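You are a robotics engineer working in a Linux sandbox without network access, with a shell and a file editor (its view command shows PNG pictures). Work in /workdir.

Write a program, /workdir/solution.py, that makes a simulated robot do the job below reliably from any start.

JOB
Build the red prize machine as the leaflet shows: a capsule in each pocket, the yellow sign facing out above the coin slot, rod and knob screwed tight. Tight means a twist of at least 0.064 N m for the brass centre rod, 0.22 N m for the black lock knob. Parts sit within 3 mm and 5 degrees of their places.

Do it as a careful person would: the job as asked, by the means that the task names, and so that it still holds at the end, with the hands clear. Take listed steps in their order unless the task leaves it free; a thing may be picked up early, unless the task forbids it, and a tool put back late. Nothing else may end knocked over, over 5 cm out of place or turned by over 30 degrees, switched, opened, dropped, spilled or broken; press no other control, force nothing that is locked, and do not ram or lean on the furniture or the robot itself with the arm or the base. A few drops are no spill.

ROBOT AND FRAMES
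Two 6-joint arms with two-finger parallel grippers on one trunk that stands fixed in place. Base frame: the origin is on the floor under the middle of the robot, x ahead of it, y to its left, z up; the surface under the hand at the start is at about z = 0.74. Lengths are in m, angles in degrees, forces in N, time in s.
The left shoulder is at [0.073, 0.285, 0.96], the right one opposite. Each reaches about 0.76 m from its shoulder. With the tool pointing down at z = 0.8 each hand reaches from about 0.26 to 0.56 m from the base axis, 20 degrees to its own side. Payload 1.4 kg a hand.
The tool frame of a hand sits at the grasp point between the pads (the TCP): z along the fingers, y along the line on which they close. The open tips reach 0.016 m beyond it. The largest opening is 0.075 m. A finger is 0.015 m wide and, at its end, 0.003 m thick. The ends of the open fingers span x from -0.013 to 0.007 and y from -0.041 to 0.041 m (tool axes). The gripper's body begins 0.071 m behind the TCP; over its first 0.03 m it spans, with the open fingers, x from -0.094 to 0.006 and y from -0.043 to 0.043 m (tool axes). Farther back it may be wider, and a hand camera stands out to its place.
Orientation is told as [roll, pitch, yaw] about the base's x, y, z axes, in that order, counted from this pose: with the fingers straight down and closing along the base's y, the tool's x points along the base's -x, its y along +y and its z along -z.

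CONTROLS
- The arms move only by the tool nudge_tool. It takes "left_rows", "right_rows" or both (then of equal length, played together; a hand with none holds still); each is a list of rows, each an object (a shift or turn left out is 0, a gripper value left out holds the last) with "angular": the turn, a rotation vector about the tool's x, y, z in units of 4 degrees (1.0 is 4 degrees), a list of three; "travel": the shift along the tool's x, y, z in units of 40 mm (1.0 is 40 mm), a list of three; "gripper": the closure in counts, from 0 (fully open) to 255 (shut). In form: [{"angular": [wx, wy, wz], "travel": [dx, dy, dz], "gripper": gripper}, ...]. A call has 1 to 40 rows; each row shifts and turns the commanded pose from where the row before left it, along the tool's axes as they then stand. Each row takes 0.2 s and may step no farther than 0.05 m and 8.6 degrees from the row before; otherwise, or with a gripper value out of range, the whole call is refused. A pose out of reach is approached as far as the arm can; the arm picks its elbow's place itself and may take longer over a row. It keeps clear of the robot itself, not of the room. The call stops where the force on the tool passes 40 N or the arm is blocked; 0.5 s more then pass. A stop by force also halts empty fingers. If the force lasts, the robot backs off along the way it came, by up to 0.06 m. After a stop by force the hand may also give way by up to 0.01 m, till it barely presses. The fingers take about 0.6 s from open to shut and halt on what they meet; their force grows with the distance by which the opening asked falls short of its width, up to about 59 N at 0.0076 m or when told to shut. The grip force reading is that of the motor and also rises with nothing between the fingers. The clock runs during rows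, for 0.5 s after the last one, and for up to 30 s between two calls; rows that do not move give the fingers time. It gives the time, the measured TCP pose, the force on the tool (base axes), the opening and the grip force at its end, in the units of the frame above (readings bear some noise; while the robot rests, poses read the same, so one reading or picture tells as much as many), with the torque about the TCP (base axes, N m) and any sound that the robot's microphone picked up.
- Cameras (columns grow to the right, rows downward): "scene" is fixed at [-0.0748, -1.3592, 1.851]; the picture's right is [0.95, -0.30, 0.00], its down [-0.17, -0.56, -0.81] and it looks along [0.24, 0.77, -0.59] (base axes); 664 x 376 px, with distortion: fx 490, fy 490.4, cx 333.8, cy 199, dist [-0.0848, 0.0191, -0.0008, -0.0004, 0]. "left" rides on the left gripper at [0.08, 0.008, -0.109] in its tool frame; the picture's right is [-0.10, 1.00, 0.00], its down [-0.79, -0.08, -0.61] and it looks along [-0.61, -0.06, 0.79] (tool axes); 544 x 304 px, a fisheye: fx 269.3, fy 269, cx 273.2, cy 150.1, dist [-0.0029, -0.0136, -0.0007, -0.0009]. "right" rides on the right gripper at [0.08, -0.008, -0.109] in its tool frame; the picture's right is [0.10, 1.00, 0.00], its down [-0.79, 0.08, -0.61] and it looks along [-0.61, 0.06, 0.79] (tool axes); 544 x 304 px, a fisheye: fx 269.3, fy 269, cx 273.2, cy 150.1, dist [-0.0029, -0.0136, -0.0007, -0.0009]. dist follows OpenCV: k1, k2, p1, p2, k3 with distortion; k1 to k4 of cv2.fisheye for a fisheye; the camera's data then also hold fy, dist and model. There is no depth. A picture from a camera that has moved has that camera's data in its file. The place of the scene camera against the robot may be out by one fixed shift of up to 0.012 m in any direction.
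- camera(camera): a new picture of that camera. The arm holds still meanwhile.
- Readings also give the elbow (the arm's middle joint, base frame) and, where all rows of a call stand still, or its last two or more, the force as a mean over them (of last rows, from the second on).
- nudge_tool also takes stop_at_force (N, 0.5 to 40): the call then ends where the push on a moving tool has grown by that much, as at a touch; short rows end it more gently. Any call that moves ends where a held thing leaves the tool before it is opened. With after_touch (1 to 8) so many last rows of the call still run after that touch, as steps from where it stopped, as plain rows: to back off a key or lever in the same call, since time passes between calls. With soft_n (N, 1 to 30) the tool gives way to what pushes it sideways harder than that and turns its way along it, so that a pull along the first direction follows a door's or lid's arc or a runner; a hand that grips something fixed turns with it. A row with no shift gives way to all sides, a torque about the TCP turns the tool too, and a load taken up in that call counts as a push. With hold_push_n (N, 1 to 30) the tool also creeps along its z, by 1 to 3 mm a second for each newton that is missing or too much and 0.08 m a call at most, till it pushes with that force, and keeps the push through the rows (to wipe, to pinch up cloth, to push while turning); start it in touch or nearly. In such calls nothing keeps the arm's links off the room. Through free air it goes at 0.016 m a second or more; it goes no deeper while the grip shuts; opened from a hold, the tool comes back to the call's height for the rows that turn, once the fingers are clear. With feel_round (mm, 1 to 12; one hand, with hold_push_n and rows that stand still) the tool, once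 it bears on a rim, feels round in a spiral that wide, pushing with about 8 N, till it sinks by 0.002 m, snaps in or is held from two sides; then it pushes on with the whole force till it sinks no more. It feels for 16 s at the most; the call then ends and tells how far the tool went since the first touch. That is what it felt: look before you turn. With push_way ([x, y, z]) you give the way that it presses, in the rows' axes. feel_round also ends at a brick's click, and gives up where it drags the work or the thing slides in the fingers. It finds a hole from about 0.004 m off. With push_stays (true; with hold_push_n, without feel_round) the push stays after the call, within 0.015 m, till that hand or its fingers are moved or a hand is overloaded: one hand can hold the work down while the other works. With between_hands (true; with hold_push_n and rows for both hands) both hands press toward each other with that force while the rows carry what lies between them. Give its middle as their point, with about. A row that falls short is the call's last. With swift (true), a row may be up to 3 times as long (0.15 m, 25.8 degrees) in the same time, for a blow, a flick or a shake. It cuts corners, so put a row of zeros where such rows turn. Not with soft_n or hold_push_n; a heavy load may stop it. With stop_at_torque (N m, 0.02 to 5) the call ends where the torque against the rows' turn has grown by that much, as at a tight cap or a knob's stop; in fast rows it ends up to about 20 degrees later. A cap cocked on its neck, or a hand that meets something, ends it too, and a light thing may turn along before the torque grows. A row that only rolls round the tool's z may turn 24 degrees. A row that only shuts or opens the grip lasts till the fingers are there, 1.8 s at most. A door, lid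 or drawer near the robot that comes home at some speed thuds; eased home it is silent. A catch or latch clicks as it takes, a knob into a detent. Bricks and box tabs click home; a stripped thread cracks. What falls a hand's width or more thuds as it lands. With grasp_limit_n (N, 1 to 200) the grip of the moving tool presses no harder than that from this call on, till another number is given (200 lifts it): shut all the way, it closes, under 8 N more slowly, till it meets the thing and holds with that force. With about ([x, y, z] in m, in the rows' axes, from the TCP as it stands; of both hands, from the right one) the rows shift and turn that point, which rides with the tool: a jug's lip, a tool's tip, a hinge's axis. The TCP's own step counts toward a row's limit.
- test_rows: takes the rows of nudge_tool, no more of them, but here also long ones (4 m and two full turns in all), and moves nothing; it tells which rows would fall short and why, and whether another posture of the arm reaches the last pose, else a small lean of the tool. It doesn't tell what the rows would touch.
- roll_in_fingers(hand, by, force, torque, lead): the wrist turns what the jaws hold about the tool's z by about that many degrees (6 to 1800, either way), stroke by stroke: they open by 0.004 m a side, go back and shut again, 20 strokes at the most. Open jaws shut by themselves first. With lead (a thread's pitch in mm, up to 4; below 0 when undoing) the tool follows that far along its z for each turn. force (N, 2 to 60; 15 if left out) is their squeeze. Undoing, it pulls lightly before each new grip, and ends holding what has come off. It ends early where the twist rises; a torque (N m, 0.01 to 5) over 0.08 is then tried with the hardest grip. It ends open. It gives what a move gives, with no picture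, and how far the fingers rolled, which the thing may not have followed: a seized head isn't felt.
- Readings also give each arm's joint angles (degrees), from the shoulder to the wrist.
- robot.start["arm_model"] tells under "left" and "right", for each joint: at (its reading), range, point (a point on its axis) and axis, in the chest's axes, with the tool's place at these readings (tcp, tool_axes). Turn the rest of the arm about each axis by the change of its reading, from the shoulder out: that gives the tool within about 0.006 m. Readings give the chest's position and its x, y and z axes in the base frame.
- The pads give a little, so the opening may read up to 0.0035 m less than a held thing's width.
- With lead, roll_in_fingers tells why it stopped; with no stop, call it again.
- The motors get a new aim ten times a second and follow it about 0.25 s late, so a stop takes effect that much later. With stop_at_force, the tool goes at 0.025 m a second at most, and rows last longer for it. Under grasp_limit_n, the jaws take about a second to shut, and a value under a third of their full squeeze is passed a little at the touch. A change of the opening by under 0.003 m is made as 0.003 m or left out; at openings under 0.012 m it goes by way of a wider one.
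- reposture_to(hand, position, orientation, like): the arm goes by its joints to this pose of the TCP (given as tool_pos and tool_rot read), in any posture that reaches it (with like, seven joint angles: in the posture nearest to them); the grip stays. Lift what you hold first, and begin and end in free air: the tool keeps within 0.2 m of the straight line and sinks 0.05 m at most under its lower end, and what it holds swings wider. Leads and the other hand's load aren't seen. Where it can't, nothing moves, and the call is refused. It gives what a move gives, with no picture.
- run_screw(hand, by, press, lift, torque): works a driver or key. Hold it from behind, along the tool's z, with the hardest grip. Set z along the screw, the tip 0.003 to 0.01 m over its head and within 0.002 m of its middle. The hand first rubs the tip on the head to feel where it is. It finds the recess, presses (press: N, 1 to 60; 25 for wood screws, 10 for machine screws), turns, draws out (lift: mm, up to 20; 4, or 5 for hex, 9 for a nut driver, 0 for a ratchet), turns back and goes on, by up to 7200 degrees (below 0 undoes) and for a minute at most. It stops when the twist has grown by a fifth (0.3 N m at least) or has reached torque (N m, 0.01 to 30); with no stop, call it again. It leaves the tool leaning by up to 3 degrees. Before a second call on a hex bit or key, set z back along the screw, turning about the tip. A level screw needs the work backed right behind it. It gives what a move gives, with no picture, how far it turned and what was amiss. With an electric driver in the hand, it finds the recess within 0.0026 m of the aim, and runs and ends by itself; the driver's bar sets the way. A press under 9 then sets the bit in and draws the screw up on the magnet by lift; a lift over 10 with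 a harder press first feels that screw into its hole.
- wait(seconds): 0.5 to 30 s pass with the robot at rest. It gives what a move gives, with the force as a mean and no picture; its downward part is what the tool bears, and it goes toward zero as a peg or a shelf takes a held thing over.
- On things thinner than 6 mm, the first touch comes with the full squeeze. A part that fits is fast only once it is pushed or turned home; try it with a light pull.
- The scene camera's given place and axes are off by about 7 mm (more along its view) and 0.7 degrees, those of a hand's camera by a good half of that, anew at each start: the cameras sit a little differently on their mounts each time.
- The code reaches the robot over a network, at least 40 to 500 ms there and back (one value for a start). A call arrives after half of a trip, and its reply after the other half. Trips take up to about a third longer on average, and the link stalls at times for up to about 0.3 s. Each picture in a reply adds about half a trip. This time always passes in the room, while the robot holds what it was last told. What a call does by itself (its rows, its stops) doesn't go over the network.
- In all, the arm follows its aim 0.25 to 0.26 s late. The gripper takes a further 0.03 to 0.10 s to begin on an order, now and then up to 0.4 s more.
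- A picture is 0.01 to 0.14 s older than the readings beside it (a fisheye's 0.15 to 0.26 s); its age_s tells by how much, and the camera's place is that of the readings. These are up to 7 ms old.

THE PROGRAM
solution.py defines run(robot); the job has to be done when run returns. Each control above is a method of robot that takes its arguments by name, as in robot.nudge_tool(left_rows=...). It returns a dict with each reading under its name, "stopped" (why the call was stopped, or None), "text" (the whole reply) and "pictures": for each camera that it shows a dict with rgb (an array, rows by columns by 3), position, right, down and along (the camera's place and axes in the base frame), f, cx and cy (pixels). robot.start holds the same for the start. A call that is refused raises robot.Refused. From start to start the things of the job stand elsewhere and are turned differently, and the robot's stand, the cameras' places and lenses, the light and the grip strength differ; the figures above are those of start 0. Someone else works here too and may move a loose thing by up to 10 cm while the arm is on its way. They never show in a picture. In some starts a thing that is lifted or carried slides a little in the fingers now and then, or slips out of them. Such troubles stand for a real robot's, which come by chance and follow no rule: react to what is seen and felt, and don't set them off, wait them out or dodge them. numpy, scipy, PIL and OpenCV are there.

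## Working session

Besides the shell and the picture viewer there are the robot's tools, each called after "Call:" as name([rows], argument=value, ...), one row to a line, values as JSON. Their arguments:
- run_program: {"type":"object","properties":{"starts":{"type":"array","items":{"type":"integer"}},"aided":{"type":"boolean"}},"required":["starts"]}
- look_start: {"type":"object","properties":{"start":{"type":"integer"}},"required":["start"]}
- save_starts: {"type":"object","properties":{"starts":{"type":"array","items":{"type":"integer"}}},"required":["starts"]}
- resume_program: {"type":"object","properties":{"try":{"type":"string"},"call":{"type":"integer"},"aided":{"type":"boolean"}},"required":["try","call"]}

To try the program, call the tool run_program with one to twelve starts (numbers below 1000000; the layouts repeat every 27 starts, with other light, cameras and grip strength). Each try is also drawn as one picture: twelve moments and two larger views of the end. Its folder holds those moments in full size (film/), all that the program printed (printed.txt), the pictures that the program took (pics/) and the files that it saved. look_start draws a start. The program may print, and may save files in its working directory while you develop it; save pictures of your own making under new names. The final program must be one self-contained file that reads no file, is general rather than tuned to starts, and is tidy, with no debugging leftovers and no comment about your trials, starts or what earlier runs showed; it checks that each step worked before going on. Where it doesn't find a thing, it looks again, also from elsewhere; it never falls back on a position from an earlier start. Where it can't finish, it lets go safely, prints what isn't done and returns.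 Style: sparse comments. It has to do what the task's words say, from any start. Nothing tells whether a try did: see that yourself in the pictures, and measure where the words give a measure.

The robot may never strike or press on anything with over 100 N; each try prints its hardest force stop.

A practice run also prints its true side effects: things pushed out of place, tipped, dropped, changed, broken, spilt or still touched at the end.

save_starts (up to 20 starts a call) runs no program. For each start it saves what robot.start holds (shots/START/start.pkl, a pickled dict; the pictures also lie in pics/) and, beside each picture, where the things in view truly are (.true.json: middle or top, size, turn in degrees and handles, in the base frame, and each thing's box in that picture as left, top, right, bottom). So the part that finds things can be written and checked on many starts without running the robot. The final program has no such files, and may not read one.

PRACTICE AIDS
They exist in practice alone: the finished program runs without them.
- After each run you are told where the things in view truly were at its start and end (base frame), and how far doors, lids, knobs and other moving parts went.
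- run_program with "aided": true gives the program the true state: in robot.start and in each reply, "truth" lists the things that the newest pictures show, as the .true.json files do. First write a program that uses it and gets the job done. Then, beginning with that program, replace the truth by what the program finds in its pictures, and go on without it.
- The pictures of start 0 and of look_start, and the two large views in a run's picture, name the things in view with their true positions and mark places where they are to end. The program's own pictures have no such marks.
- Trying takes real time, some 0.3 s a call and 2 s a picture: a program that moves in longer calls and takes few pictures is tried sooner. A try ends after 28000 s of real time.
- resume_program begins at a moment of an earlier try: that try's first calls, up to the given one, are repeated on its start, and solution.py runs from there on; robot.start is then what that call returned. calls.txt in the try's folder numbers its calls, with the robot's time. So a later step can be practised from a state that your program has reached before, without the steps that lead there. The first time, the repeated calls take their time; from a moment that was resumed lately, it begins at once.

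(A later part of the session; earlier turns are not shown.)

```bash
cd /workdir && cat src/c_wfind.py src/d_robot.py src/e_room.py
```

```text
# ---------------------------------------------------------------- searching pictures

GREY, SHADOW, WHITE, DARK, BLACK, RED, WOOD, YELLOW, GOLD, BLUE = range(10)
PALETTE = np.array([(1, 1, 1), (0.68, 0.68, 0.68), (1.38, 1.36, 1.33), (0.42, 0.42, 0.4), (0.17, 0.17, 0.17),
                    (1.35, 0.52, 0.47), (1.03, 0.83, 0.58), (1.42, 1.17, 0.68), (0.76, 0.54, 0.08), (0.27, 0.52, 0.68)])


def redness(rgb):
    r, g, b = np.moveaxis(rgb, -1, 0)
    return np.clip(((r - np.maximum(g, b)) / (r + 25) - 0.22) / 0.15, 0, 1) * (g - b < 0.45 * (r - b))


def table_grid(step, x=(0.18, 0.86), y=(-0.62, 0.62)):
    xs, ys = np.meshgrid(np.arange(*x, step), np.arange(*y, step), indexing="ij")
    return np.stack([xs, ys, np.full(xs.shape, TABLE)], -1)


def hues(view):
    """Each pixel's share in each colour of the palette, judged against the table's grey."""
    def tones(rgb):
        total = rgb.sum(-1) + 0.3
        return np.stack([0.8 * np.log(total), 6 * (rgb[..., 0] - rgb[..., 1]) / total,
                         6 * (rgb[..., 1] - rgb[..., 2]) / total], -1).astype(np.float32)

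    if view.hues is None:
        uv = view.project(table_grid(0.015, (0.36, 0.68), (-0.48, 0.48)).reshape(1, -1, 3))
        plain = view.colours(uv)[view.shows(uv)]
        plain = plain[np.ptp(plain, axis=1) < 0.25 * plain.max(1)]
        grey = np.percentile(plain, 60, axis=0) if len(plain) > 20 else np.full(3, 165.0)
        known = tones(PALETTE)
        nearness = (tones(view.image / grey) @ known.T - (known ** 2).sum(1) / 2) / 0.12 ** 2
        shares = np.exp(nearness - nearness.max(-1, keepdims=True))
        view.hues = (255 * shares / shares.sum(-1, keepdims=True)).astype(np.uint8)
    return view.hues


def red_boxes(view, half, height, spots):
    """Poses, best first, at which a box on one of the spots fills a red patch of the picture."""
    red = np.where(view.blind, 0.4, redness(view.image)).astype(np.float32)
    tops = view.project(spots + UP * height)
    spots = spots[view.shows(tops) & (view.colours(tops[None], cv2.blur(red, (15, 15)))[0] > 0.5)]
    corners = np.array(list(itertools.product((-half, 0, half), (-half, 0, half), (0, height))))
    scored = []
    for spot, angle in itertools.product(spots, np.arange(0, 90, 6) * DEG):
        pose = yawed(angle, spot)
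        uv = view.project(apply(pose, corners))
        low = np.maximum(uv.min(0).astype(int), 0)
        patch = red[low[1]:int(uv[:, 1].max()) + 1:2, low[0]:int(uv[:, 0].max()) + 1:2]
        mask = cv2.fillConvexPoly(np.zeros(patch.shape, np.uint8), cv2.convexHull(((uv - low) * 4).astype(np.int32)), 1, shift=3)
        scored.append((float((patch[mask > 0] - 0.4).sum()), pose))
    best = []
    for score, pose in sorted(scored, key=lambda entry: -entry[0]):
        if score > 50 and all(np.linalg.norm(pose[:3, 3] - other[:3, 3]) > 0.08 for other in best):
            best.append(pose)
    return best


class Pattern:
    """How a thing looks from above: groups of level points that have, or lack, some colours."""
    STEP = 0.003

    def __init__(self, period, *groups):
        self.angles = np.arange(0, period, 3) * DEG
        self.groups = [(colours, weight, np.array(points)[:, :3]) for colours, weight, points in groups]

    def search(self, views, count=4):
        """The best scores over the table, each with its pose."""
        grid = table_grid(self.STEP)
        rows, cols = grid.shape[:2]
        pad, maps = 45, {}
        for colours, _, points in self.groups:
            if (colours, points[0, 2]) not in maps:
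                maps[colours, points[0, 2]] = np.pad(self.level(views, grid + UP * points[0, 2], colours), pad)
        best, turn = np.zeros((2, rows, cols), np.float32)
        for angle in self.angles:
            score = np.zeros_like(best)
            for colours, weight, points in self.groups:
                cells = (apply(yawed(angle), points)[:, :2] / self.STEP).round().astype(int) + pad
                level = maps[colours, points[0, 2]]
                score += sum(level[i:i + rows, j:j + cols] for i, j in cells) * (weight / len(cells))
            turn[score > best] = angle
            best = np.maximum(best, score)
        found = []
        for _ in range(count):
            cell = np.unravel_index(best.argmax(), best.shape)
            found.append((float(best[cell]), yawed(float(turn[cell]), grid[cell])))
            best[np.linalg.norm(grid - grid[cell], axis=-1) < 0.025] = 0
        return found

    @staticmethod
    def level(views, points, colours):
        """How much of these colours the views show at the points, near and steep views counting most."""
        total, weights = 0.0, 0.5
        for view in views:
            uv, rays = view.project(points), view.eye - points
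            squares = (rays ** 2).sum(-1)
            weight = view.shows(uv) * np.maximum(rays[..., 2] / np.sqrt(squares) - 0.3, 0) / squares ** 2 / 4
            total = total + weight * view.colours(uv, hues(view)[..., list(colours)].sum(-1, dtype=np.float32) / 255)
            weights = weights + weight
        return (total / weights).astype(np.float32)


# ---------------------------------------------------------------- the robot's bulk

FINGER = np.array([[16, 8, 3], [9, 11, 5], [2, 14, 7], [-6, 20, 9], [-14, 27, 11], [-22, 34, 14], [-31, 42, 17],
                   [-42, 56, 22], [-52, 80, 26], [-58, 94, 29], [-71, 94, 29]]) / 1000
HAND_BALLS = np.array([(x, y, -86, 19) for x in (-80, -56, -32, -8) for y in (-28, 0, 28)]
                      + [(-44, 0, -120, 38), (-44, 0, -150, 38), (4, 0, -122, 16), (28, 0, -122, 16),
                         (54, 0, -120, 16), (84, 0, -118, 24)]) / 1000
STAND = Body(Shape("stand", [np.zeros((0, 6))], [Box(0.15, 0.42, 0.6, 0.92, x=-0.02), Box(0.06, 0.08, 0.9, 1.6, x=-0.04)]),
             np.eye(4))


def finger_pieces(opening):
    """Convex pieces of both fingers and of the slide that bears them, in the tool frame."""
    pieces = []
    for side in (-1, 1):
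        rings = [[(x, side * (opening / 2 + y), z) for x in (0.006, -reach) for y in (0, thick)]
                 for z, reach, thick in FINGER]
        pieces += [np.array(a + b) for a, b in zip(rings, rings[1:])]
    for y in np.linspace(-0.066, 0.044, 6):
        pieces.append(np.array(list(itertools.product((0.008, -0.094), (y, y + 0.022), (-0.06, -0.1)))))
    return pieces


def finger_points(opening):
    return np.array([(x, side * (opening / 2 + y), z, 0) for side in (-1, 1) for z, reach, thick in FINGER
                     for x in np.linspace(0.006, -reach, 2 + int(reach / 0.011)) for y in (0, thick)])


def carried(T, balls):
    """Balls given in the tool frame, at each of the tool poses T."""
    points = balls[:, :3] @ np.swapaxes(T[..., :3, :3], -1, -2) + T[..., None, :3, 3]
    return np.concatenate([points, np.broadcast_to(balls[:, 3:], points.shape[:-1] + (1,))], -1)


def link_balls(arm, q):
    shoulder, elbow, bend, wrist = np.moveaxis(arm.chain(q)[1], -2, 0)
    points = [shoulder + (elbow - shoulder) * t for t in (0.5, 0.75, 1)]
    points += [elbow + (bend - elbow) * t for t in (0.2, 0.4, 0.6, 0.8, 1)] + [wrist]
    points = np.stack(points, -2)
    return np.concatenate([points, np.full(points.shape[:-1] + (1,), 0.048)], -1)


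def rough_balls(arm, q, opening):
    """A coarse hull of the whole arm, for keeping the arms apart."""
    fingers = [(x, side * (opening / 2 + y), z, r) for side in (-1, 1) for x, y, z, r in
               ((-0.003, 0.002, 0.005, 0.012), (-0.012, 0.006, -0.02, 0.02), (-0.02, 0.012, -0.05, 0.028),
                (-0.065, 0.012, -0.06, 0.028))]
    return np.concatenate([carried(arm.tool(q), np.vstack([fingers, HAND_BALLS])), link_balls(arm, q)], -2)


# ---------------------------------------------------------------- free space

LEAFLET_END = -0.25


class Room:
    """What stands on the table, and ways for the arms between it."""

    def __init__(self, arms):
        self.arms = arms
        self.bodies = []
        self.floor, self.wall, self.bounds = TABLE + 0.145, 0.66, None
        self.rng = np.random.default_rng(1)

    def stake_out(self):
        """The things all stand on the table and before the leaflet, so the space between them is safe."""
        points = np.vstack([body.skin for body in self.bodies])
        self.floor, self.wall = TABLE, points[points[:, 1] > LEAFLET_END, 0].max() + 0.03
        self.bounds = points[:, :2].min(0) - 0.03, points[:, :2].max(0) + 0.03

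    def elbowroom(self, outlines, points, bounded=True):
        """How far points on the table are from these outlines and from the bounds."""
        step, (low, high) = 0.0025, self.bounds
        xs, ys = np.meshgrid(*(np.arange(a, b, step) for a, b in zip(low, high)))
        free = (np.pad(((xs < self.wall - 0.01) | (ys < LEAFLET_END))[1:-1, 1:-1], 1) | (not bounded)).astype(np.uint8)
        for outline in outlines:
            cv2.fillConvexPoly(free, cv2.convexHull(((outline[:, :2] - low) / step).round().astype(np.int32)), 0)
        cells = ((points[..., :2] - low) / step).round().astype(int).clip(0, np.array(free.shape[::-1]) - 1)
        return cv2.distanceTransform(free, cv2.DIST_L2, 5)[cells[..., 1], cells[..., 0]] * step

    def other(self, arm):
        return next(a for a in self.arms if a is not arm)

    def standing(self, but=()):
        held = [arm.held for arm in self.arms]
        return [b for b in self.bodies if b not in held and b not in but]

    def gaps(self, balls, bodies, far=0.06):
        """For each row of balls, the least distance to the bodies."""
        flat = balls.reshape(-1, 4)
        gaps = np.full(len(flat), far)
        for body in bodies:
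            offset = flat[:, :3] - body.middle
            near = np.flatnonzero(np.einsum("ij,ij->i", offset, offset) < (body.shape.size + gaps + flat[:, 3]) ** 2)
            if len(near):
                gaps[near] = np.minimum(gaps[near], body.distance(flat[near, :3]) - flat[near, 3])
        return gaps.reshape(balls.shape[:-1]).min(-1)

    def clearance(self, arm, q, opening=None, but=(), loaded=True, alone=False):
        """The room left round the arm, with what it holds, at each row of joint readings."""
        q = np.atleast_2d(q)
        opening = arm.opening if opening is None else opening
        hand = [finger_points(opening), HAND_BALLS]
        if loaded and arm.held:
            skin = apply(arm.grasp, arm.held.shape.skin)
            hand.append(np.c_[skin, np.zeros(len(skin))])
        balls = np.concatenate([carried(arm.tool(q), np.vstack(hand)), link_balls(arm, q)[:, 3:]], 1)
        room = np.minimum(self.gaps(balls, self.standing(but) + [STAND]), (balls[..., 2] - balls[..., 3]).min(1) - self.floor)
        wall = self.wall + 0.3 * (balls[..., 2] - TABLE) + 2 * np.maximum(LEAFLET_END - balls[..., 1], 0)
        room = np.minimum(room, (wall - balls[..., 0] - balls[..., 3]).min(1))
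        shoulder, elbow = np.moveaxis(arm.chain(q)[1][:, :2, None], 1, 0)
        offsets, bone = balls[:, :-6, :3] - shoulder, unit(elbow - shoulder)
        offsets = offsets - bone * (offsets * bone).sum(-1, keepdims=True).clip(-0.03, UPPER_ARM)
        room = np.minimum(room, (np.linalg.norm(offsets, axis=-1) - balls[:, :-6, 3]).min(1) - 0.05)
        other = self.other(arm)
        if not alone:
            mine, theirs = rough_balls(arm, q, opening), rough_balls(other, other.joints, other.opening)
            if loaded and arm.held:
                mine = np.concatenate([mine, carried(arm.tool(q), hand[2][::4])], 1)
            squares = (mine[..., :3] ** 2).sum(-1)[..., None] + (theirs[:, :3] ** 2).sum(1) - 2 * mine[..., :3] @ theirs[:, :3].T
            apart = np.sqrt(np.maximum(squares, 0)) - mine[..., 3:] - theirs[:, 3]
            room = np.minimum(room, apart.min((1, 2)) - 0.02)
            if other.held:
                room = np.minimum(room, self.gaps(balls, [other.held]))
        return room

    def between(self, arm, a, b, step=0.012):
        return np.linspace(a, b, 2 + int(self.effort(a, b) / step))

    @staticmethod
    def effort(a, b):
        return np.linalg.norm((b - a) * [0.45, 0.4, 0.35, 0.22, 0.2, 0.1], axis=-1)

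    def passable(self, arm, a, b, wanted):
        """Whether the straight way in joint space is free; wanted(q) is the room asked for."""
        way = self.between(arm, a, b)[1:-1]
        for some in (way[2::5], np.delete(way, np.s_[2::5], 0)):
            if len(some) and (self.clearance(arm, some) < wanted(some)).any():
                return False
        return True

    def route(self, arm, goal):
        """Joint readings to pass through on a free way to goal, or None."""
        ends, room = np.array([arm.joints, goal]), 0.028 if arm.held else 0.02
        tight = np.minimum(self.clearance(arm, ends), room) - 0.002

        def wanted(q):
            return np.minimum((tight + 0.25 * self.effort(q[:, None], ends)).min(1), room)

        if self.passable(arm, *ends, wanted):
            return ends
        tools = arm.tool(ends)
        nodes = [arm.solve(shift(z=z) @ T @ shift(z=-back)) for T in tools for z in (0, 0.03, 0.07, 0.12) for back in (0, 0.04)]
        blend = self.rng.uniform(-0.1, 1.1, (120, 1))
        nodes += list(ends[0] + (ends[1] - ends[0]) * blend + [0, -0.15, -0.15, 0, 0, 0]
                      + self.rng.normal(0, 1, (120, 6)) * [0.25, 0.25, 0.25, 0.3, 0.2, 0.3])
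        nodes = np.array(nodes)
        nodes = nodes[arm.margin(nodes) > 3]
        nodes = np.vstack([ends, nodes[self.clearance(arm, nodes) > wanted(nodes)][:70]])
        cost = self.effort(nodes[:, None], nodes[None]) + 0.03
        checked = {(0, 1): False}
        cost[0, 1] = cost[1, 0] = np.inf
        while len(checked) < 250:
            before = dijkstra(cost, indices=0, return_predecessors=True)[1]
            if before[1] < 0:
                return None
            chain = [1]
            while chain[-1]:
                chain.append(before[chain[-1]])
            for a, b in zip(chain, chain[1:]):
                key = (min(a, b), max(a, b))
                if key not in checked:
                    checked[key] = self.passable(arm, nodes[a], nodes[b], wanted)
                if not checked[key]:
                    cost[a, b] = cost[b, a] = np.inf
                    break
            else:
                return nodes[chain[::-1]]
        return None

    def outlooks(self, arm, target, distance, elevation, stray, count):
        """Joint readings from which the camera has target near the spot above the fingers, and the camera's poses."""
        draw = self.rng.uniform
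        rays = about(2, draw(-math.pi, math.pi, count)) @ about(1, math.pi / 2 + draw(*elevation, count) * DEG)
        off = about(1, draw(-stray, stray, count) * DEG) @ about(0, -draw(13 - stray / 3, 18, count) * DEG)
        cameras = np.tile(np.eye(4), (count, 1, 1))
        cameras[:, :3, :3] = rays @ about(2, draw(-math.pi, math.pi, count)) @ off
        cameras[:, :3, 3] = target - rays[..., 2] * draw(*distance, (count, 1))
        q = arm.solve(cameras @ inverse(arm.lens()))
        good = arm.margin(q) > 6
        return q[good], cameras[good]

    def exposed(self, arm, eye, points, but=()):
        """The share of points that neither the things nor the other arm hide from eye."""
        other = self.other(arm)
        balls = rough_balls(other, other.joints, other.opening)
        rays, offsets = points - eye, balls[:, :3] - eye
        along = unit(rays) @ offsets.T
        hidden = (((offsets ** 2).sum(1) - along ** 2 < balls[:, 3] ** 2) & (along > 0)
                  & (along < np.linalg.norm(rays, axis=1)[:, None])).any(1)
        for body in self.standing(but):
            if np.linalg.norm(body.middle - points.mean(0)) < 0.3:
                hidden |= body.hides(eye, points, -0.0005)
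        return 1 - hidden.mean()
```

```bash
cd /workdir && cat src/f_rig.py src/g_find.py
```

```text
# ---------------------------------------------------------------- the robot

class Rig:
    """Moves the arms, takes pictures, and learns the arms' errors from every sight of the base."""

    def __init__(self, robot):
        self.robot = robot
        self.left, self.right = self.arms = [Arm(name) for name in HANDS]
        self.room = Room(self.arms)
        self.base = Body(BASE)
        self.belief = np.r_[np.zeros(3), CAL_MEAN, CAL_MEAN]
        self.doubt = np.diag(np.r_[1, 1, 1, CAL_SIGMA, CAL_SIGMA] ** 2)
        self.calibrated = False
        self.read(robot.start)
        for arm in self.arms:
            arm.aim = arm.command = arm.joints
            arm.window = View(robot.start["pictures"][arm.name])
            arm.window.blot([apply(arm.forward(arm.joints), piece) for opening in (0.02, 0.045, 0.075)
                             for piece in finger_pieces(opening)], [], 5)
            arm.note_mount(inverse(arm.forward(arm.joints)) @ arm.window.pose)

    def read(self, reply):
        for arm in self.arms:
            rot = Rotation.from_euler("xyz", reply[arm.name + "_tool_rot"], degrees=True).as_matrix()
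            arm.joints = arm.backward(frame(rot, reply[arm.name + "_tool_pos"]) @ DOWN)
            arm.opening = reply[arm.name + "_gripper_width"]
            if arm.held:
                arm.held.pose = arm.tool() @ arm.grasp

    def play(self, arm, path, opening=None, **options):
        """Aims at each row of joint readings in turn. False if something stopped the arm."""
        commands = np.array([arm.command] + [q + arm.burden(q) for q in path])
        poses, rows = arm.forward(commands), []
        for a, b in zip(poses, poses[1:]):
            step = inverse(a) @ b
            travel, turn = step[:3, 3] / 0.04, rotvec(step[:3, :3]) / (4 * DEG)
            parts = 1 + int(max(np.linalg.norm(travel) / 1.2, np.linalg.norm(turn) / 2.1))
            rows += [{"travel": (rotation(-turn * 4 * DEG * i / parts) @ travel / parts).tolist(),
                      "angular": (turn / parts).tolist()} for i in range(parts)]
        if opening is not None:
            rows[0]["gripper"] = int(np.clip(round(255 * (1 - opening / 0.075)), 0, 255))
        for first in range(0, len(rows), 40):
            reply = self.robot.nudge_tool(**{arm.name + "_rows": rows[first:first + 40]}, **options)
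            self.read(reply)
            if reply["stopped"] or "out of reach" in reply["text"]:
                arm.aim = arm.command = arm.joints
                return False
        arm.aim, arm.command = np.array(path[-1]), commands[-1]
        return True

    def follow(self, arm, corners, pace=0.04, rest=1, **options):
        """Goes through joint readings on straight legs, easing in and out."""
        path = []
        for a, b in zip(corners, corners[1:]):
            for count in itertools.count(1):
                t = np.linspace(0, 1, count + 1)[:, None]
                leg = a + (b - a) * (0.5 * t + 0.5 * t * t * (3 - 2 * t))
                T = arm.forward(leg)
                turn = np.einsum("nij,nij->n", T[1:, :3, :3], T[:-1, :3, :3]).min()
                if np.linalg.norm(np.diff(T[:, :3, 3], axis=0), axis=1).max() < pace and turn > 1 + 2 * math.cos(pace * 3.4):
                    break
            path += list(leg[1:])
        return self.play(arm, path + [path[-1]] * rest, **options)

    def travel(self, arm, goal, opening=None):
        """Takes a free way to the joint readings goal. False if there is none."""
        corners = self.room.route(arm, goal)
        if corners is None:
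            return False
        corners = np.vstack([arm.aim, corners[1:] + arm.lag])
        if self.follow(arm, corners, 0.03 if arm.held else 0.04, opening=opening):
            return True
        legs = self.room.effort(corners[:-1], arm.joints) + self.room.effort(corners[1:], arm.joints)
        leg = np.argmin(legs - self.room.effort(corners[:-1], corners[1:]))
        self.follow(arm, np.vstack([arm.aim, corners[leg::-1]]), 0.02)
        return False

    def slide(self, arm, start, end, step=0.01, shake=0.0, **options):
        """Moves the tool straight from one pose to another; shaking frees the joints from sticking."""
        twist = twist_between(start, end)
        count = 1 + int(max(np.linalg.norm(twist[:3]), 0.15 * np.linalg.norm(twist[3:])) / step)
        path = arm.solve(np.array([nudged(start, twist * (i + 1) / count) for i in range(count)]))
        if arm.margin(path).min() < 0:
            raise Trouble(f"the {arm.name} arm does not reach")
        wobble = shake * (-1.0) ** (np.arange(count) // 2)
        return self.play(arm, np.vstack([path + np.outer(wobble, STICKING), path[-1]]) + arm.lag, **options)

    def settle(self, arm, pose, point=None, within=0.0007):
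        """Brings the tool to pose with fading wobbles, which leave each joint in the middle of its play."""
        goal = arm.solve(pose)
        if arm.margin(goal) < 0:
            raise Trouble(f"the {arm.name} arm does not reach")
        wobble = np.linspace(1.8, 0, 18) * (-1) ** np.arange(18)
        for _ in range(4):
            self.play(arm, goal + arm.lag + np.outer(np.r_[0, wobble], STICKING))
            miss = twist_between(arm.tool(), pose, point)
            if np.linalg.norm(miss * [1, 1, 0.5, 0.05, 0.05, 0.06]) < within:
                return
            arm.lag = np.clip(arm.lag + 0.7 * (goal - arm.joints), -2 * DEG, 2 * DEG)

    def fingers(self, arm, opening, force=None):
        self.play(arm, [arm.aim] * 2, opening, **({} if force is None else {"grasp_limit_n": force}))

    def view(self, arm):
        view = View(self.robot.camera(camera=arm.name)["pictures"][arm.name])
        if len(arm.mounts) < 12:
            arm.note_mount(inverse(arm.forward(arm.joints)) @ view.pose)
        view.arm, view.joints = arm, arm.backward(view.pose @ inverse(arm.mount))
        view.pose = arm.tool(view.joints) @ arm.lens()
        other = self.room.other(arm)
        view.blot([apply(arm.tool(view.joints), p) for p in finger_pieces(arm.opening)], [], 3 if self.calibrated else 9)
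        balls = np.vstack([carried(other.tool(), HAND_BALLS), link_balls(other, other.joints)])
        view.blot([apply(other.tool(), p) for p in finger_pieces(other.opening)], balls, 2 if self.calibrated else 20)
        return view

    def sighting(self, trace):
        """The base's pose before a camera, with the weight that it deserves."""
        view = trace.view
        motion = trace.motion(self.base.middle)
        cov = np.linalg.inv((motion.T * trace.sure) @ motion / Fit.NOISE ** 2 + np.diag([100.0] * 3 + [1.0] * 3))
        play = view.arm.play(view.joints, self.base.middle)
        return view.arm, view.joints, inverse(view.pose) @ self.base.pose, np.linalg.cholesky(np.linalg.inv(cov + play @ play.T)).T

    def learn(self, sightings, keep=True):
        """Updates the base's place and both arms' errors."""
        def misfit(x, arm, joints, seen, weight):
            base, cal = yawed(x[2], (x[0], x[1], TABLE)), x[spans[arm]]
            return weight @ twist_between(base, arm.tool(joints, cal) @ arm.lens(cal) @ seen, apply(base, BASE.middle))

        spans = {self.left: np.arange(3, 23), self.right: np.arange(23, 43)}
        self.belief[:3] = *self.base.pos[:2], heading(self.base.pose)
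        x = np.r_[self.belief[:3], self.left.cal, self.right.cal]
        for _ in range(2 if self.calibrated else 4):
            information = np.linalg.inv(self.doubt)
            slope = information @ (x - self.belief)
            for sighting in sightings:
                error = misfit(x, *sighting)
                rates = np.zeros((6, len(x)))
                for i in np.r_[0:3, spans[sighting[0]]]:
                    rates[:, i] = (misfit(x + 1e-6 * (np.arange(len(x)) == i), *sighting) - error) / 1e-6
                trust = 1 / (1 + error @ error / (12 if self.calibrated else 100))
                information += trust * rates.T @ rates
                slope += trust * rates.T @ error
            x = x - np.linalg.solve(information, slope)
        for arm, span in spans.items():
            arm.cal = x[span]
        self.base.pose = yawed(x[2], (x[0], x[1], TABLE))
        if keep:
            self.belief, self.doubt = x, np.linalg.inv(information)

    def loosen_base(self, by=0.003):
        self.doubt[:3, :3] += np.diag([by, by, by / 0.1]) ** 2

    def park(self, arm):
        for y in (0.45, 0.36):
            goal = arm.backward(shift(0.27, y * arm.side, 1.03) @ pitched(-15 * DEG) @ DOWN)
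            if self.room.effort(arm.joints, goal) < 0.03 or self.travel(arm, goal):
                return

    def look(self, arm, points, distance, elevation, liking=None, but=(), share=0.9, whole=None, count=2500):
        """Takes a picture from where the camera sees points, and all it can of whole. None if it cannot."""
        target, stray = (points.mean(0), 0) if whole is None else (whole.mean(0), 30)
        q, cameras = self.room.outlooks(arm, target, distance, elevation, stray, count)
        merit = -self.room.effort(q, arm.joints) + (liking(q, cameras) if liking else 0)
        for some in (points, whole) if stray else ():
            local = (some[::1 + len(some) // 60] - cameras[:, None, :3, 3]) @ cameras[:, :3, :3]
            merit += 3 * arm.window.shows(arm.window.pixels(local)).mean(1)
        tries = 0
        for some in np.array_split(np.argsort(-merit), 1 + len(q) // 20):
            for i in some[self.room.clearance(arm, q[some]) > 0.018] if len(some) else ():
                if tries < 5 and self.room.exposed(arm, cameras[i, :3, 3], points, but) >= share:
                    tries += 1
                    if self.travel(arm, q[i]):
                        return self.view(arm)
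        return None

    def frame_base(self, view, rough):
        """Moves the view till the base's edges match. Returns their trace, or None."""
        if rough:
            spots = table_grid(0.008).reshape(-1, 3)
            near = red_boxes(view, 0.07, DECK, spots[np.linalg.norm(spots - self.base.pos, axis=1) < 0.09])
            if near:
                turn = wrap(heading(near[0]) - heading(self.base.pose), math.pi / 2)
                view.pose = self.base.pose @ inverse(yawed(heading(self.base.pose) + turn, near[0][:3, 3])) @ view.pose
            orbit = np.vstack([skew(self.base.middle - view.eye), np.eye(3)]) * 2 * DEG
            Fit([view], [self.base], {view: np.hstack([spread(6, 6, 6, 0.3, 0.3, 0.3), orbit])}, self.room.bodies)
        fit = Fit([view], [self.base], {view: spread(4, 4, 4, 1, 1, 1)}, self.room.bodies)
        share, count = fit.support(self.base)
        return fit.traces[0] if share > 0.7 and count > 80 else None

    def find_base(self):
        spots = table_grid(0.01).reshape(-1, 3)
        for (x, y), arm in itertools.product(((0.45, 0), (0.62, 0), (0.33, 0), (0.5, -0.2), (0.5, 0.2)), self.arms[::-1]):
            self.park(self.room.other(arm))
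            view = self.look(arm, np.array([[x, y, TABLE + DECK]]), (0.32, 0.45), (45, 85))
            for pose in red_boxes(view, 0.07, DECK, spots)[:3] if view else ():
                self.base.pose, view.pose = pose, arm.tool(view.joints) @ arm.lens()
                trace = self.frame_base(view, True)
                if trace:
                    self.room.bodies.append(self.base)
                    return self.learn([self.sighting(trace)], keep=False)
        raise Trouble("the base is not to be seen")

    def calibrate(self, count):
        """Looks at the base from many postures of each arm. Returns the views."""
        sightings, views = [], []
        for arm in self.arms[::-1]:
            self.park(self.room.other(arm))
            used = []

            def unlike(q, cameras):
                if len(used) < 2 and not self.calibrated or not used:
                    return -3 * np.linalg.norm(cameras[:, :3, 3] - self.base.middle, axis=1)
                return np.linalg.norm((q[:, None] - used) * [1, 1, 1, 1, 1.3, 0.5], axis=-1).min(1)

            for _ in range(2 * count):
                deck = apply(self.base.pose, [(x, y, DECK + 0.001) for x, y in CORNERS])
                view = self.look(arm, deck, (0.2, 0.42), (35, 85), unlike, share=0.5)
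                trace = view and self.frame_base(view, len(used) < 4 and not self.calibrated)
                if trace:
                    used.append(view.joints)
                    views.append(view)
                    sightings.append(self.sighting(trace))
                    self.learn(sightings, keep=False)
                if len(used) == count:
                    break
            if len(used) < count / 2:
                raise Trouble(f"the {arm.name} hand got no good look at the base")
        self.learn(sightings)
        self.calibrated = True
        for view in views:
            view.pose = view.arm.tool(view.joints) @ view.arm.lens()
        return views

    def glance(self, x, y):
        """A picture, from high up, of the table round this place."""
        for arm in sorted((arm for arm in self.arms if not arm.held), key=lambda arm: -y * arm.side):
            self.park(self.room.other(arm))
            view = self.look(arm, np.array([[x, y, TABLE]]), (0.3, 0.46), (48, 88), share=0,
                             liking=lambda q, cameras: np.abs(cameras[:, 1, 0]) + self.room.rng.uniform(0, 0.4, len(q)))
            if view:
                return [view]
        return []

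    def track(self, views):
        """Follows the base in these pictures. False if they show that it is not where it was."""
        free = {view: view.arm.play(view.joints, view.eye) for view in views}
        before = self.base.pose
        fit = Fit(views, [self.base], {**free, self.base: spread(2, 2, 0, 0, 0, 1)}, self.room.bodies)
        good = [t for t in fit.traces if fit.support(self.base, t.view)[0] > 0.6 and t.sure.sum() > 50]
        if good:
            sightings = [self.sighting(trace) for trace in good]
            if np.abs(twist_between(before, self.base.pose) * [1, 1, 0, 0, 0, 0.1]).max() > 0.0015:
                self.loosen_base()
            else:
                self.base.pose = before
            self.learn(sightings)
        else:
            fit.undo()
        for view in views:
            view.pose = view.arm.tool(view.joints) @ view.arm.lens()
        return bool(good) or sum(trace.count for trace in fit.traces) < 120 or fit.support(self.base)[0] > 0.5


# ---------------------------------------------------------------- finding things

LOOKOUTS = [(0.4, 0.05), (0.4, 0.33), (0.62, 0.3), (0.62, -0.05), (0.62, -0.3), (0.4, -0.33)]


def own_axes(body, twists):
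    """Twists given in a body's axes about its origin, as twists in base axes about its middle."""
    shifts, turns = body.pose[:3, :3] @ twists[:3], body.pose[:3, :3] @ twists[3:]
    return np.vstack([shifts - skew(body.middle - body.pos) @ turns, turns])


class Finder(Rig):
    """Finds the kit on the table, and finds a thing again when it has been moved."""

    def refine(self, views, free, fixed=()):
        """Fits the free bodies, and the cameras within their play."""
        cameras = {view: view.arm.play(view.joints, view.eye) for view in views}
        return Fit(views, list(free) + list(fixed), {**cameras, **free}, self.room.bodies)

    def riders(self, holder):
        return [body for body in self.room.bodies if body.holder is holder]

    def clearest(self, views, body, count=4):
        """The views that show the body best."""
        top = apply(body.pose, body.shape.skin[body.shape.skin[:, 2] > 0.3 * body.shape.height])
        others = [other for other in self.room.bodies if other is not body and other.holder is not body]
        merit = np.array([view.sees(top, others).mean() ** 2 * (view.eye - body.middle)[2]
                          / np.linalg.norm(view.eye - body.middle) ** 3 for view in views])
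        return [views[i] for i in np.argsort(-merit)[:count] if merit[i] > 0.15 * merit.max()]

    def place(self, views, thing, doubt):
        """Fits a thing that stands on the table. Panes lean in their slots, so they are fitted one by one."""
        panes = self.riders(thing) if thing.shape is PANE_RACK else []
        fit = self.refine(views, {thing: doubt * spread(6, 6, 0, 0, 0, 5)}, [] if panes else self.riders(thing))
        for pane in panes if fit.shows(thing) else ():
            before, pane.seat = pane.seat, pane.slot
            if not self.refine(views, {pane: own_axes(pane, spread(0.7, 0.7, 0, 4, 0, 0.3))}).shows(pane):
                pane.seat = before
        return fit

    def spot(self, thing, views):
        """Searches the views for a thing that stands on the table. False if it is not seen."""
        before, others = thing.pose, [b for b in self.room.standing() if b is not thing and b.holder is None]
        for score, pose in PATTERNS[thing.shape].search(views):
            thing.pose = pose
            if score > 0.25 and all(other.distance(thing.middle) > 0.012 for other in others):
                if thing.shape in SLOTS and self.room.bounds and abs(wrap(heading(pose) - heading(before))) > math.pi / 2:
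                    thing.pose = pose @ yawed(math.pi)
                some = self.clearest(views, thing)
                self.place(some, thing, 1.0)
                fit = self.place(some, thing, 0.4)
                self.note('spot %.2f' % score, fit, thing)
                if fit.shows(thing, 0.55, 30):
                    return True
        thing.pose = before
        return False

    def search(self, things, views, places):
        """Finds the things in these views, and in more of them taken round the given places."""
        floor, self.room.floor = self.room.floor, TABLE + 0.145
        try:
            for scatter in (0.0, 0.05, 0.1):
                for place in places:
                    views = views + self.glance(*self.room.rng.normal(place, scatter))
                things = [thing for thing in things if not (views and self.spot(thing, views))]
                if not things:
                    return views
                places = LOOKOUTS if scatter else places
        finally:
            self.room.floor = floor
        raise Trouble(f"the {things[0].name} is not to be seen")

    def survey(self):
        """Finds the base, calibrates both arms on it, and finds all else."""
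        self.find_base()
        views = self.calibrate(8)
        things = [Body(shape, shift(z=-9)) for shape in PATTERNS]
        self.room.bodies += things + [Body(shape, seat, thing) for thing in things for shape, seat in SLOTS.get(thing.shape, ())]
        views = self.search(things, views, LOOKOUTS)
        self.room.stake_out()
        self.find_front(views)

    def every(self, *shapes):
        return [body for body in self.room.bodies if body.shape in shapes]

    def find_front(self, views):
        """Turns the model of the base so that its coin plate is on the one side that is not red."""
        plate = np.array(list(itertools.product(np.linspace(-0.027, 0.027, 7), [-0.0745], np.linspace(0.01, 0.08, 9))))
        others = [body for body in self.room.bodies if body is not self.base]
        for attempt in range(7):
            evidence = np.zeros(4)
            for (i, angle), view in itertools.product(enumerate(QUARTERS), views):
                pose = self.base.pose @ yawed(angle)
                points = apply(pose, plate)
                seen = view.sees(points, others) & (unit(points - view.eye) @ pose[:3, 1] > 0.2)
                evidence[i] += ((1 - 2 * redness(view.colours(view.project(points)[None])[0])) * seen).mean()
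            order = np.argsort(-evidence)
            self.note('front %s' % evidence)
            if evidence[order[0]] - evidence[order[1]] > 0.5 and evidence[order[0]] > -0.2:
                self.base.pose = self.base.pose @ yawed(QUARTERS[order[0]])
                return
            side = self.base.pose @ yawed(QUARTERS[order[attempt % 2]])
            for arm in sorted(self.arms, key=lambda arm: arm.side * side[1, 1]):
                self.park(self.room.other(arm))
                view = self.look(arm, apply(side, plate[::8]), (0.18, 0.4), (20, 70), share=0.6)
                if view:
                    views = views + [view]
                    break
        raise Trouble("the base's coin slot is not to be seen")

    def follow_base(self):
        """Finds the base again after it has been moved."""
        before = self.base.pose
        spots = table_grid(0.008).reshape(-1, 3)
        spots = spots[np.linalg.norm(spots - self.base.pos, axis=1) < 0.14]
        for _ in range(4):
            views = self.glance(*before[:2, 3])
            found = [yawed(heading(before) + wrap(heading(pose) - heading(before), math.pi / 2), pose[:3, 3])
                     for view in views for pose in red_boxes(view, 0.07, DECK, spots)]
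            for self.base.pose in [before] + found if views else ():
                for doubt in (1.0, 0.3):
                    fit = self.refine(views, {self.base: doubt * spread(7, 7, 0, 0, 0, 5)})
                self.note('base', fit, self.base)
                if fit.support(self.base)[0] > 0.7 and fit.support(self.base)[1] > 80:
                    return self.loosen_base(0.006)
            self.base.pose = before
        raise Trouble("the base is not to be seen")

    def note(self, *what):
        pass
```

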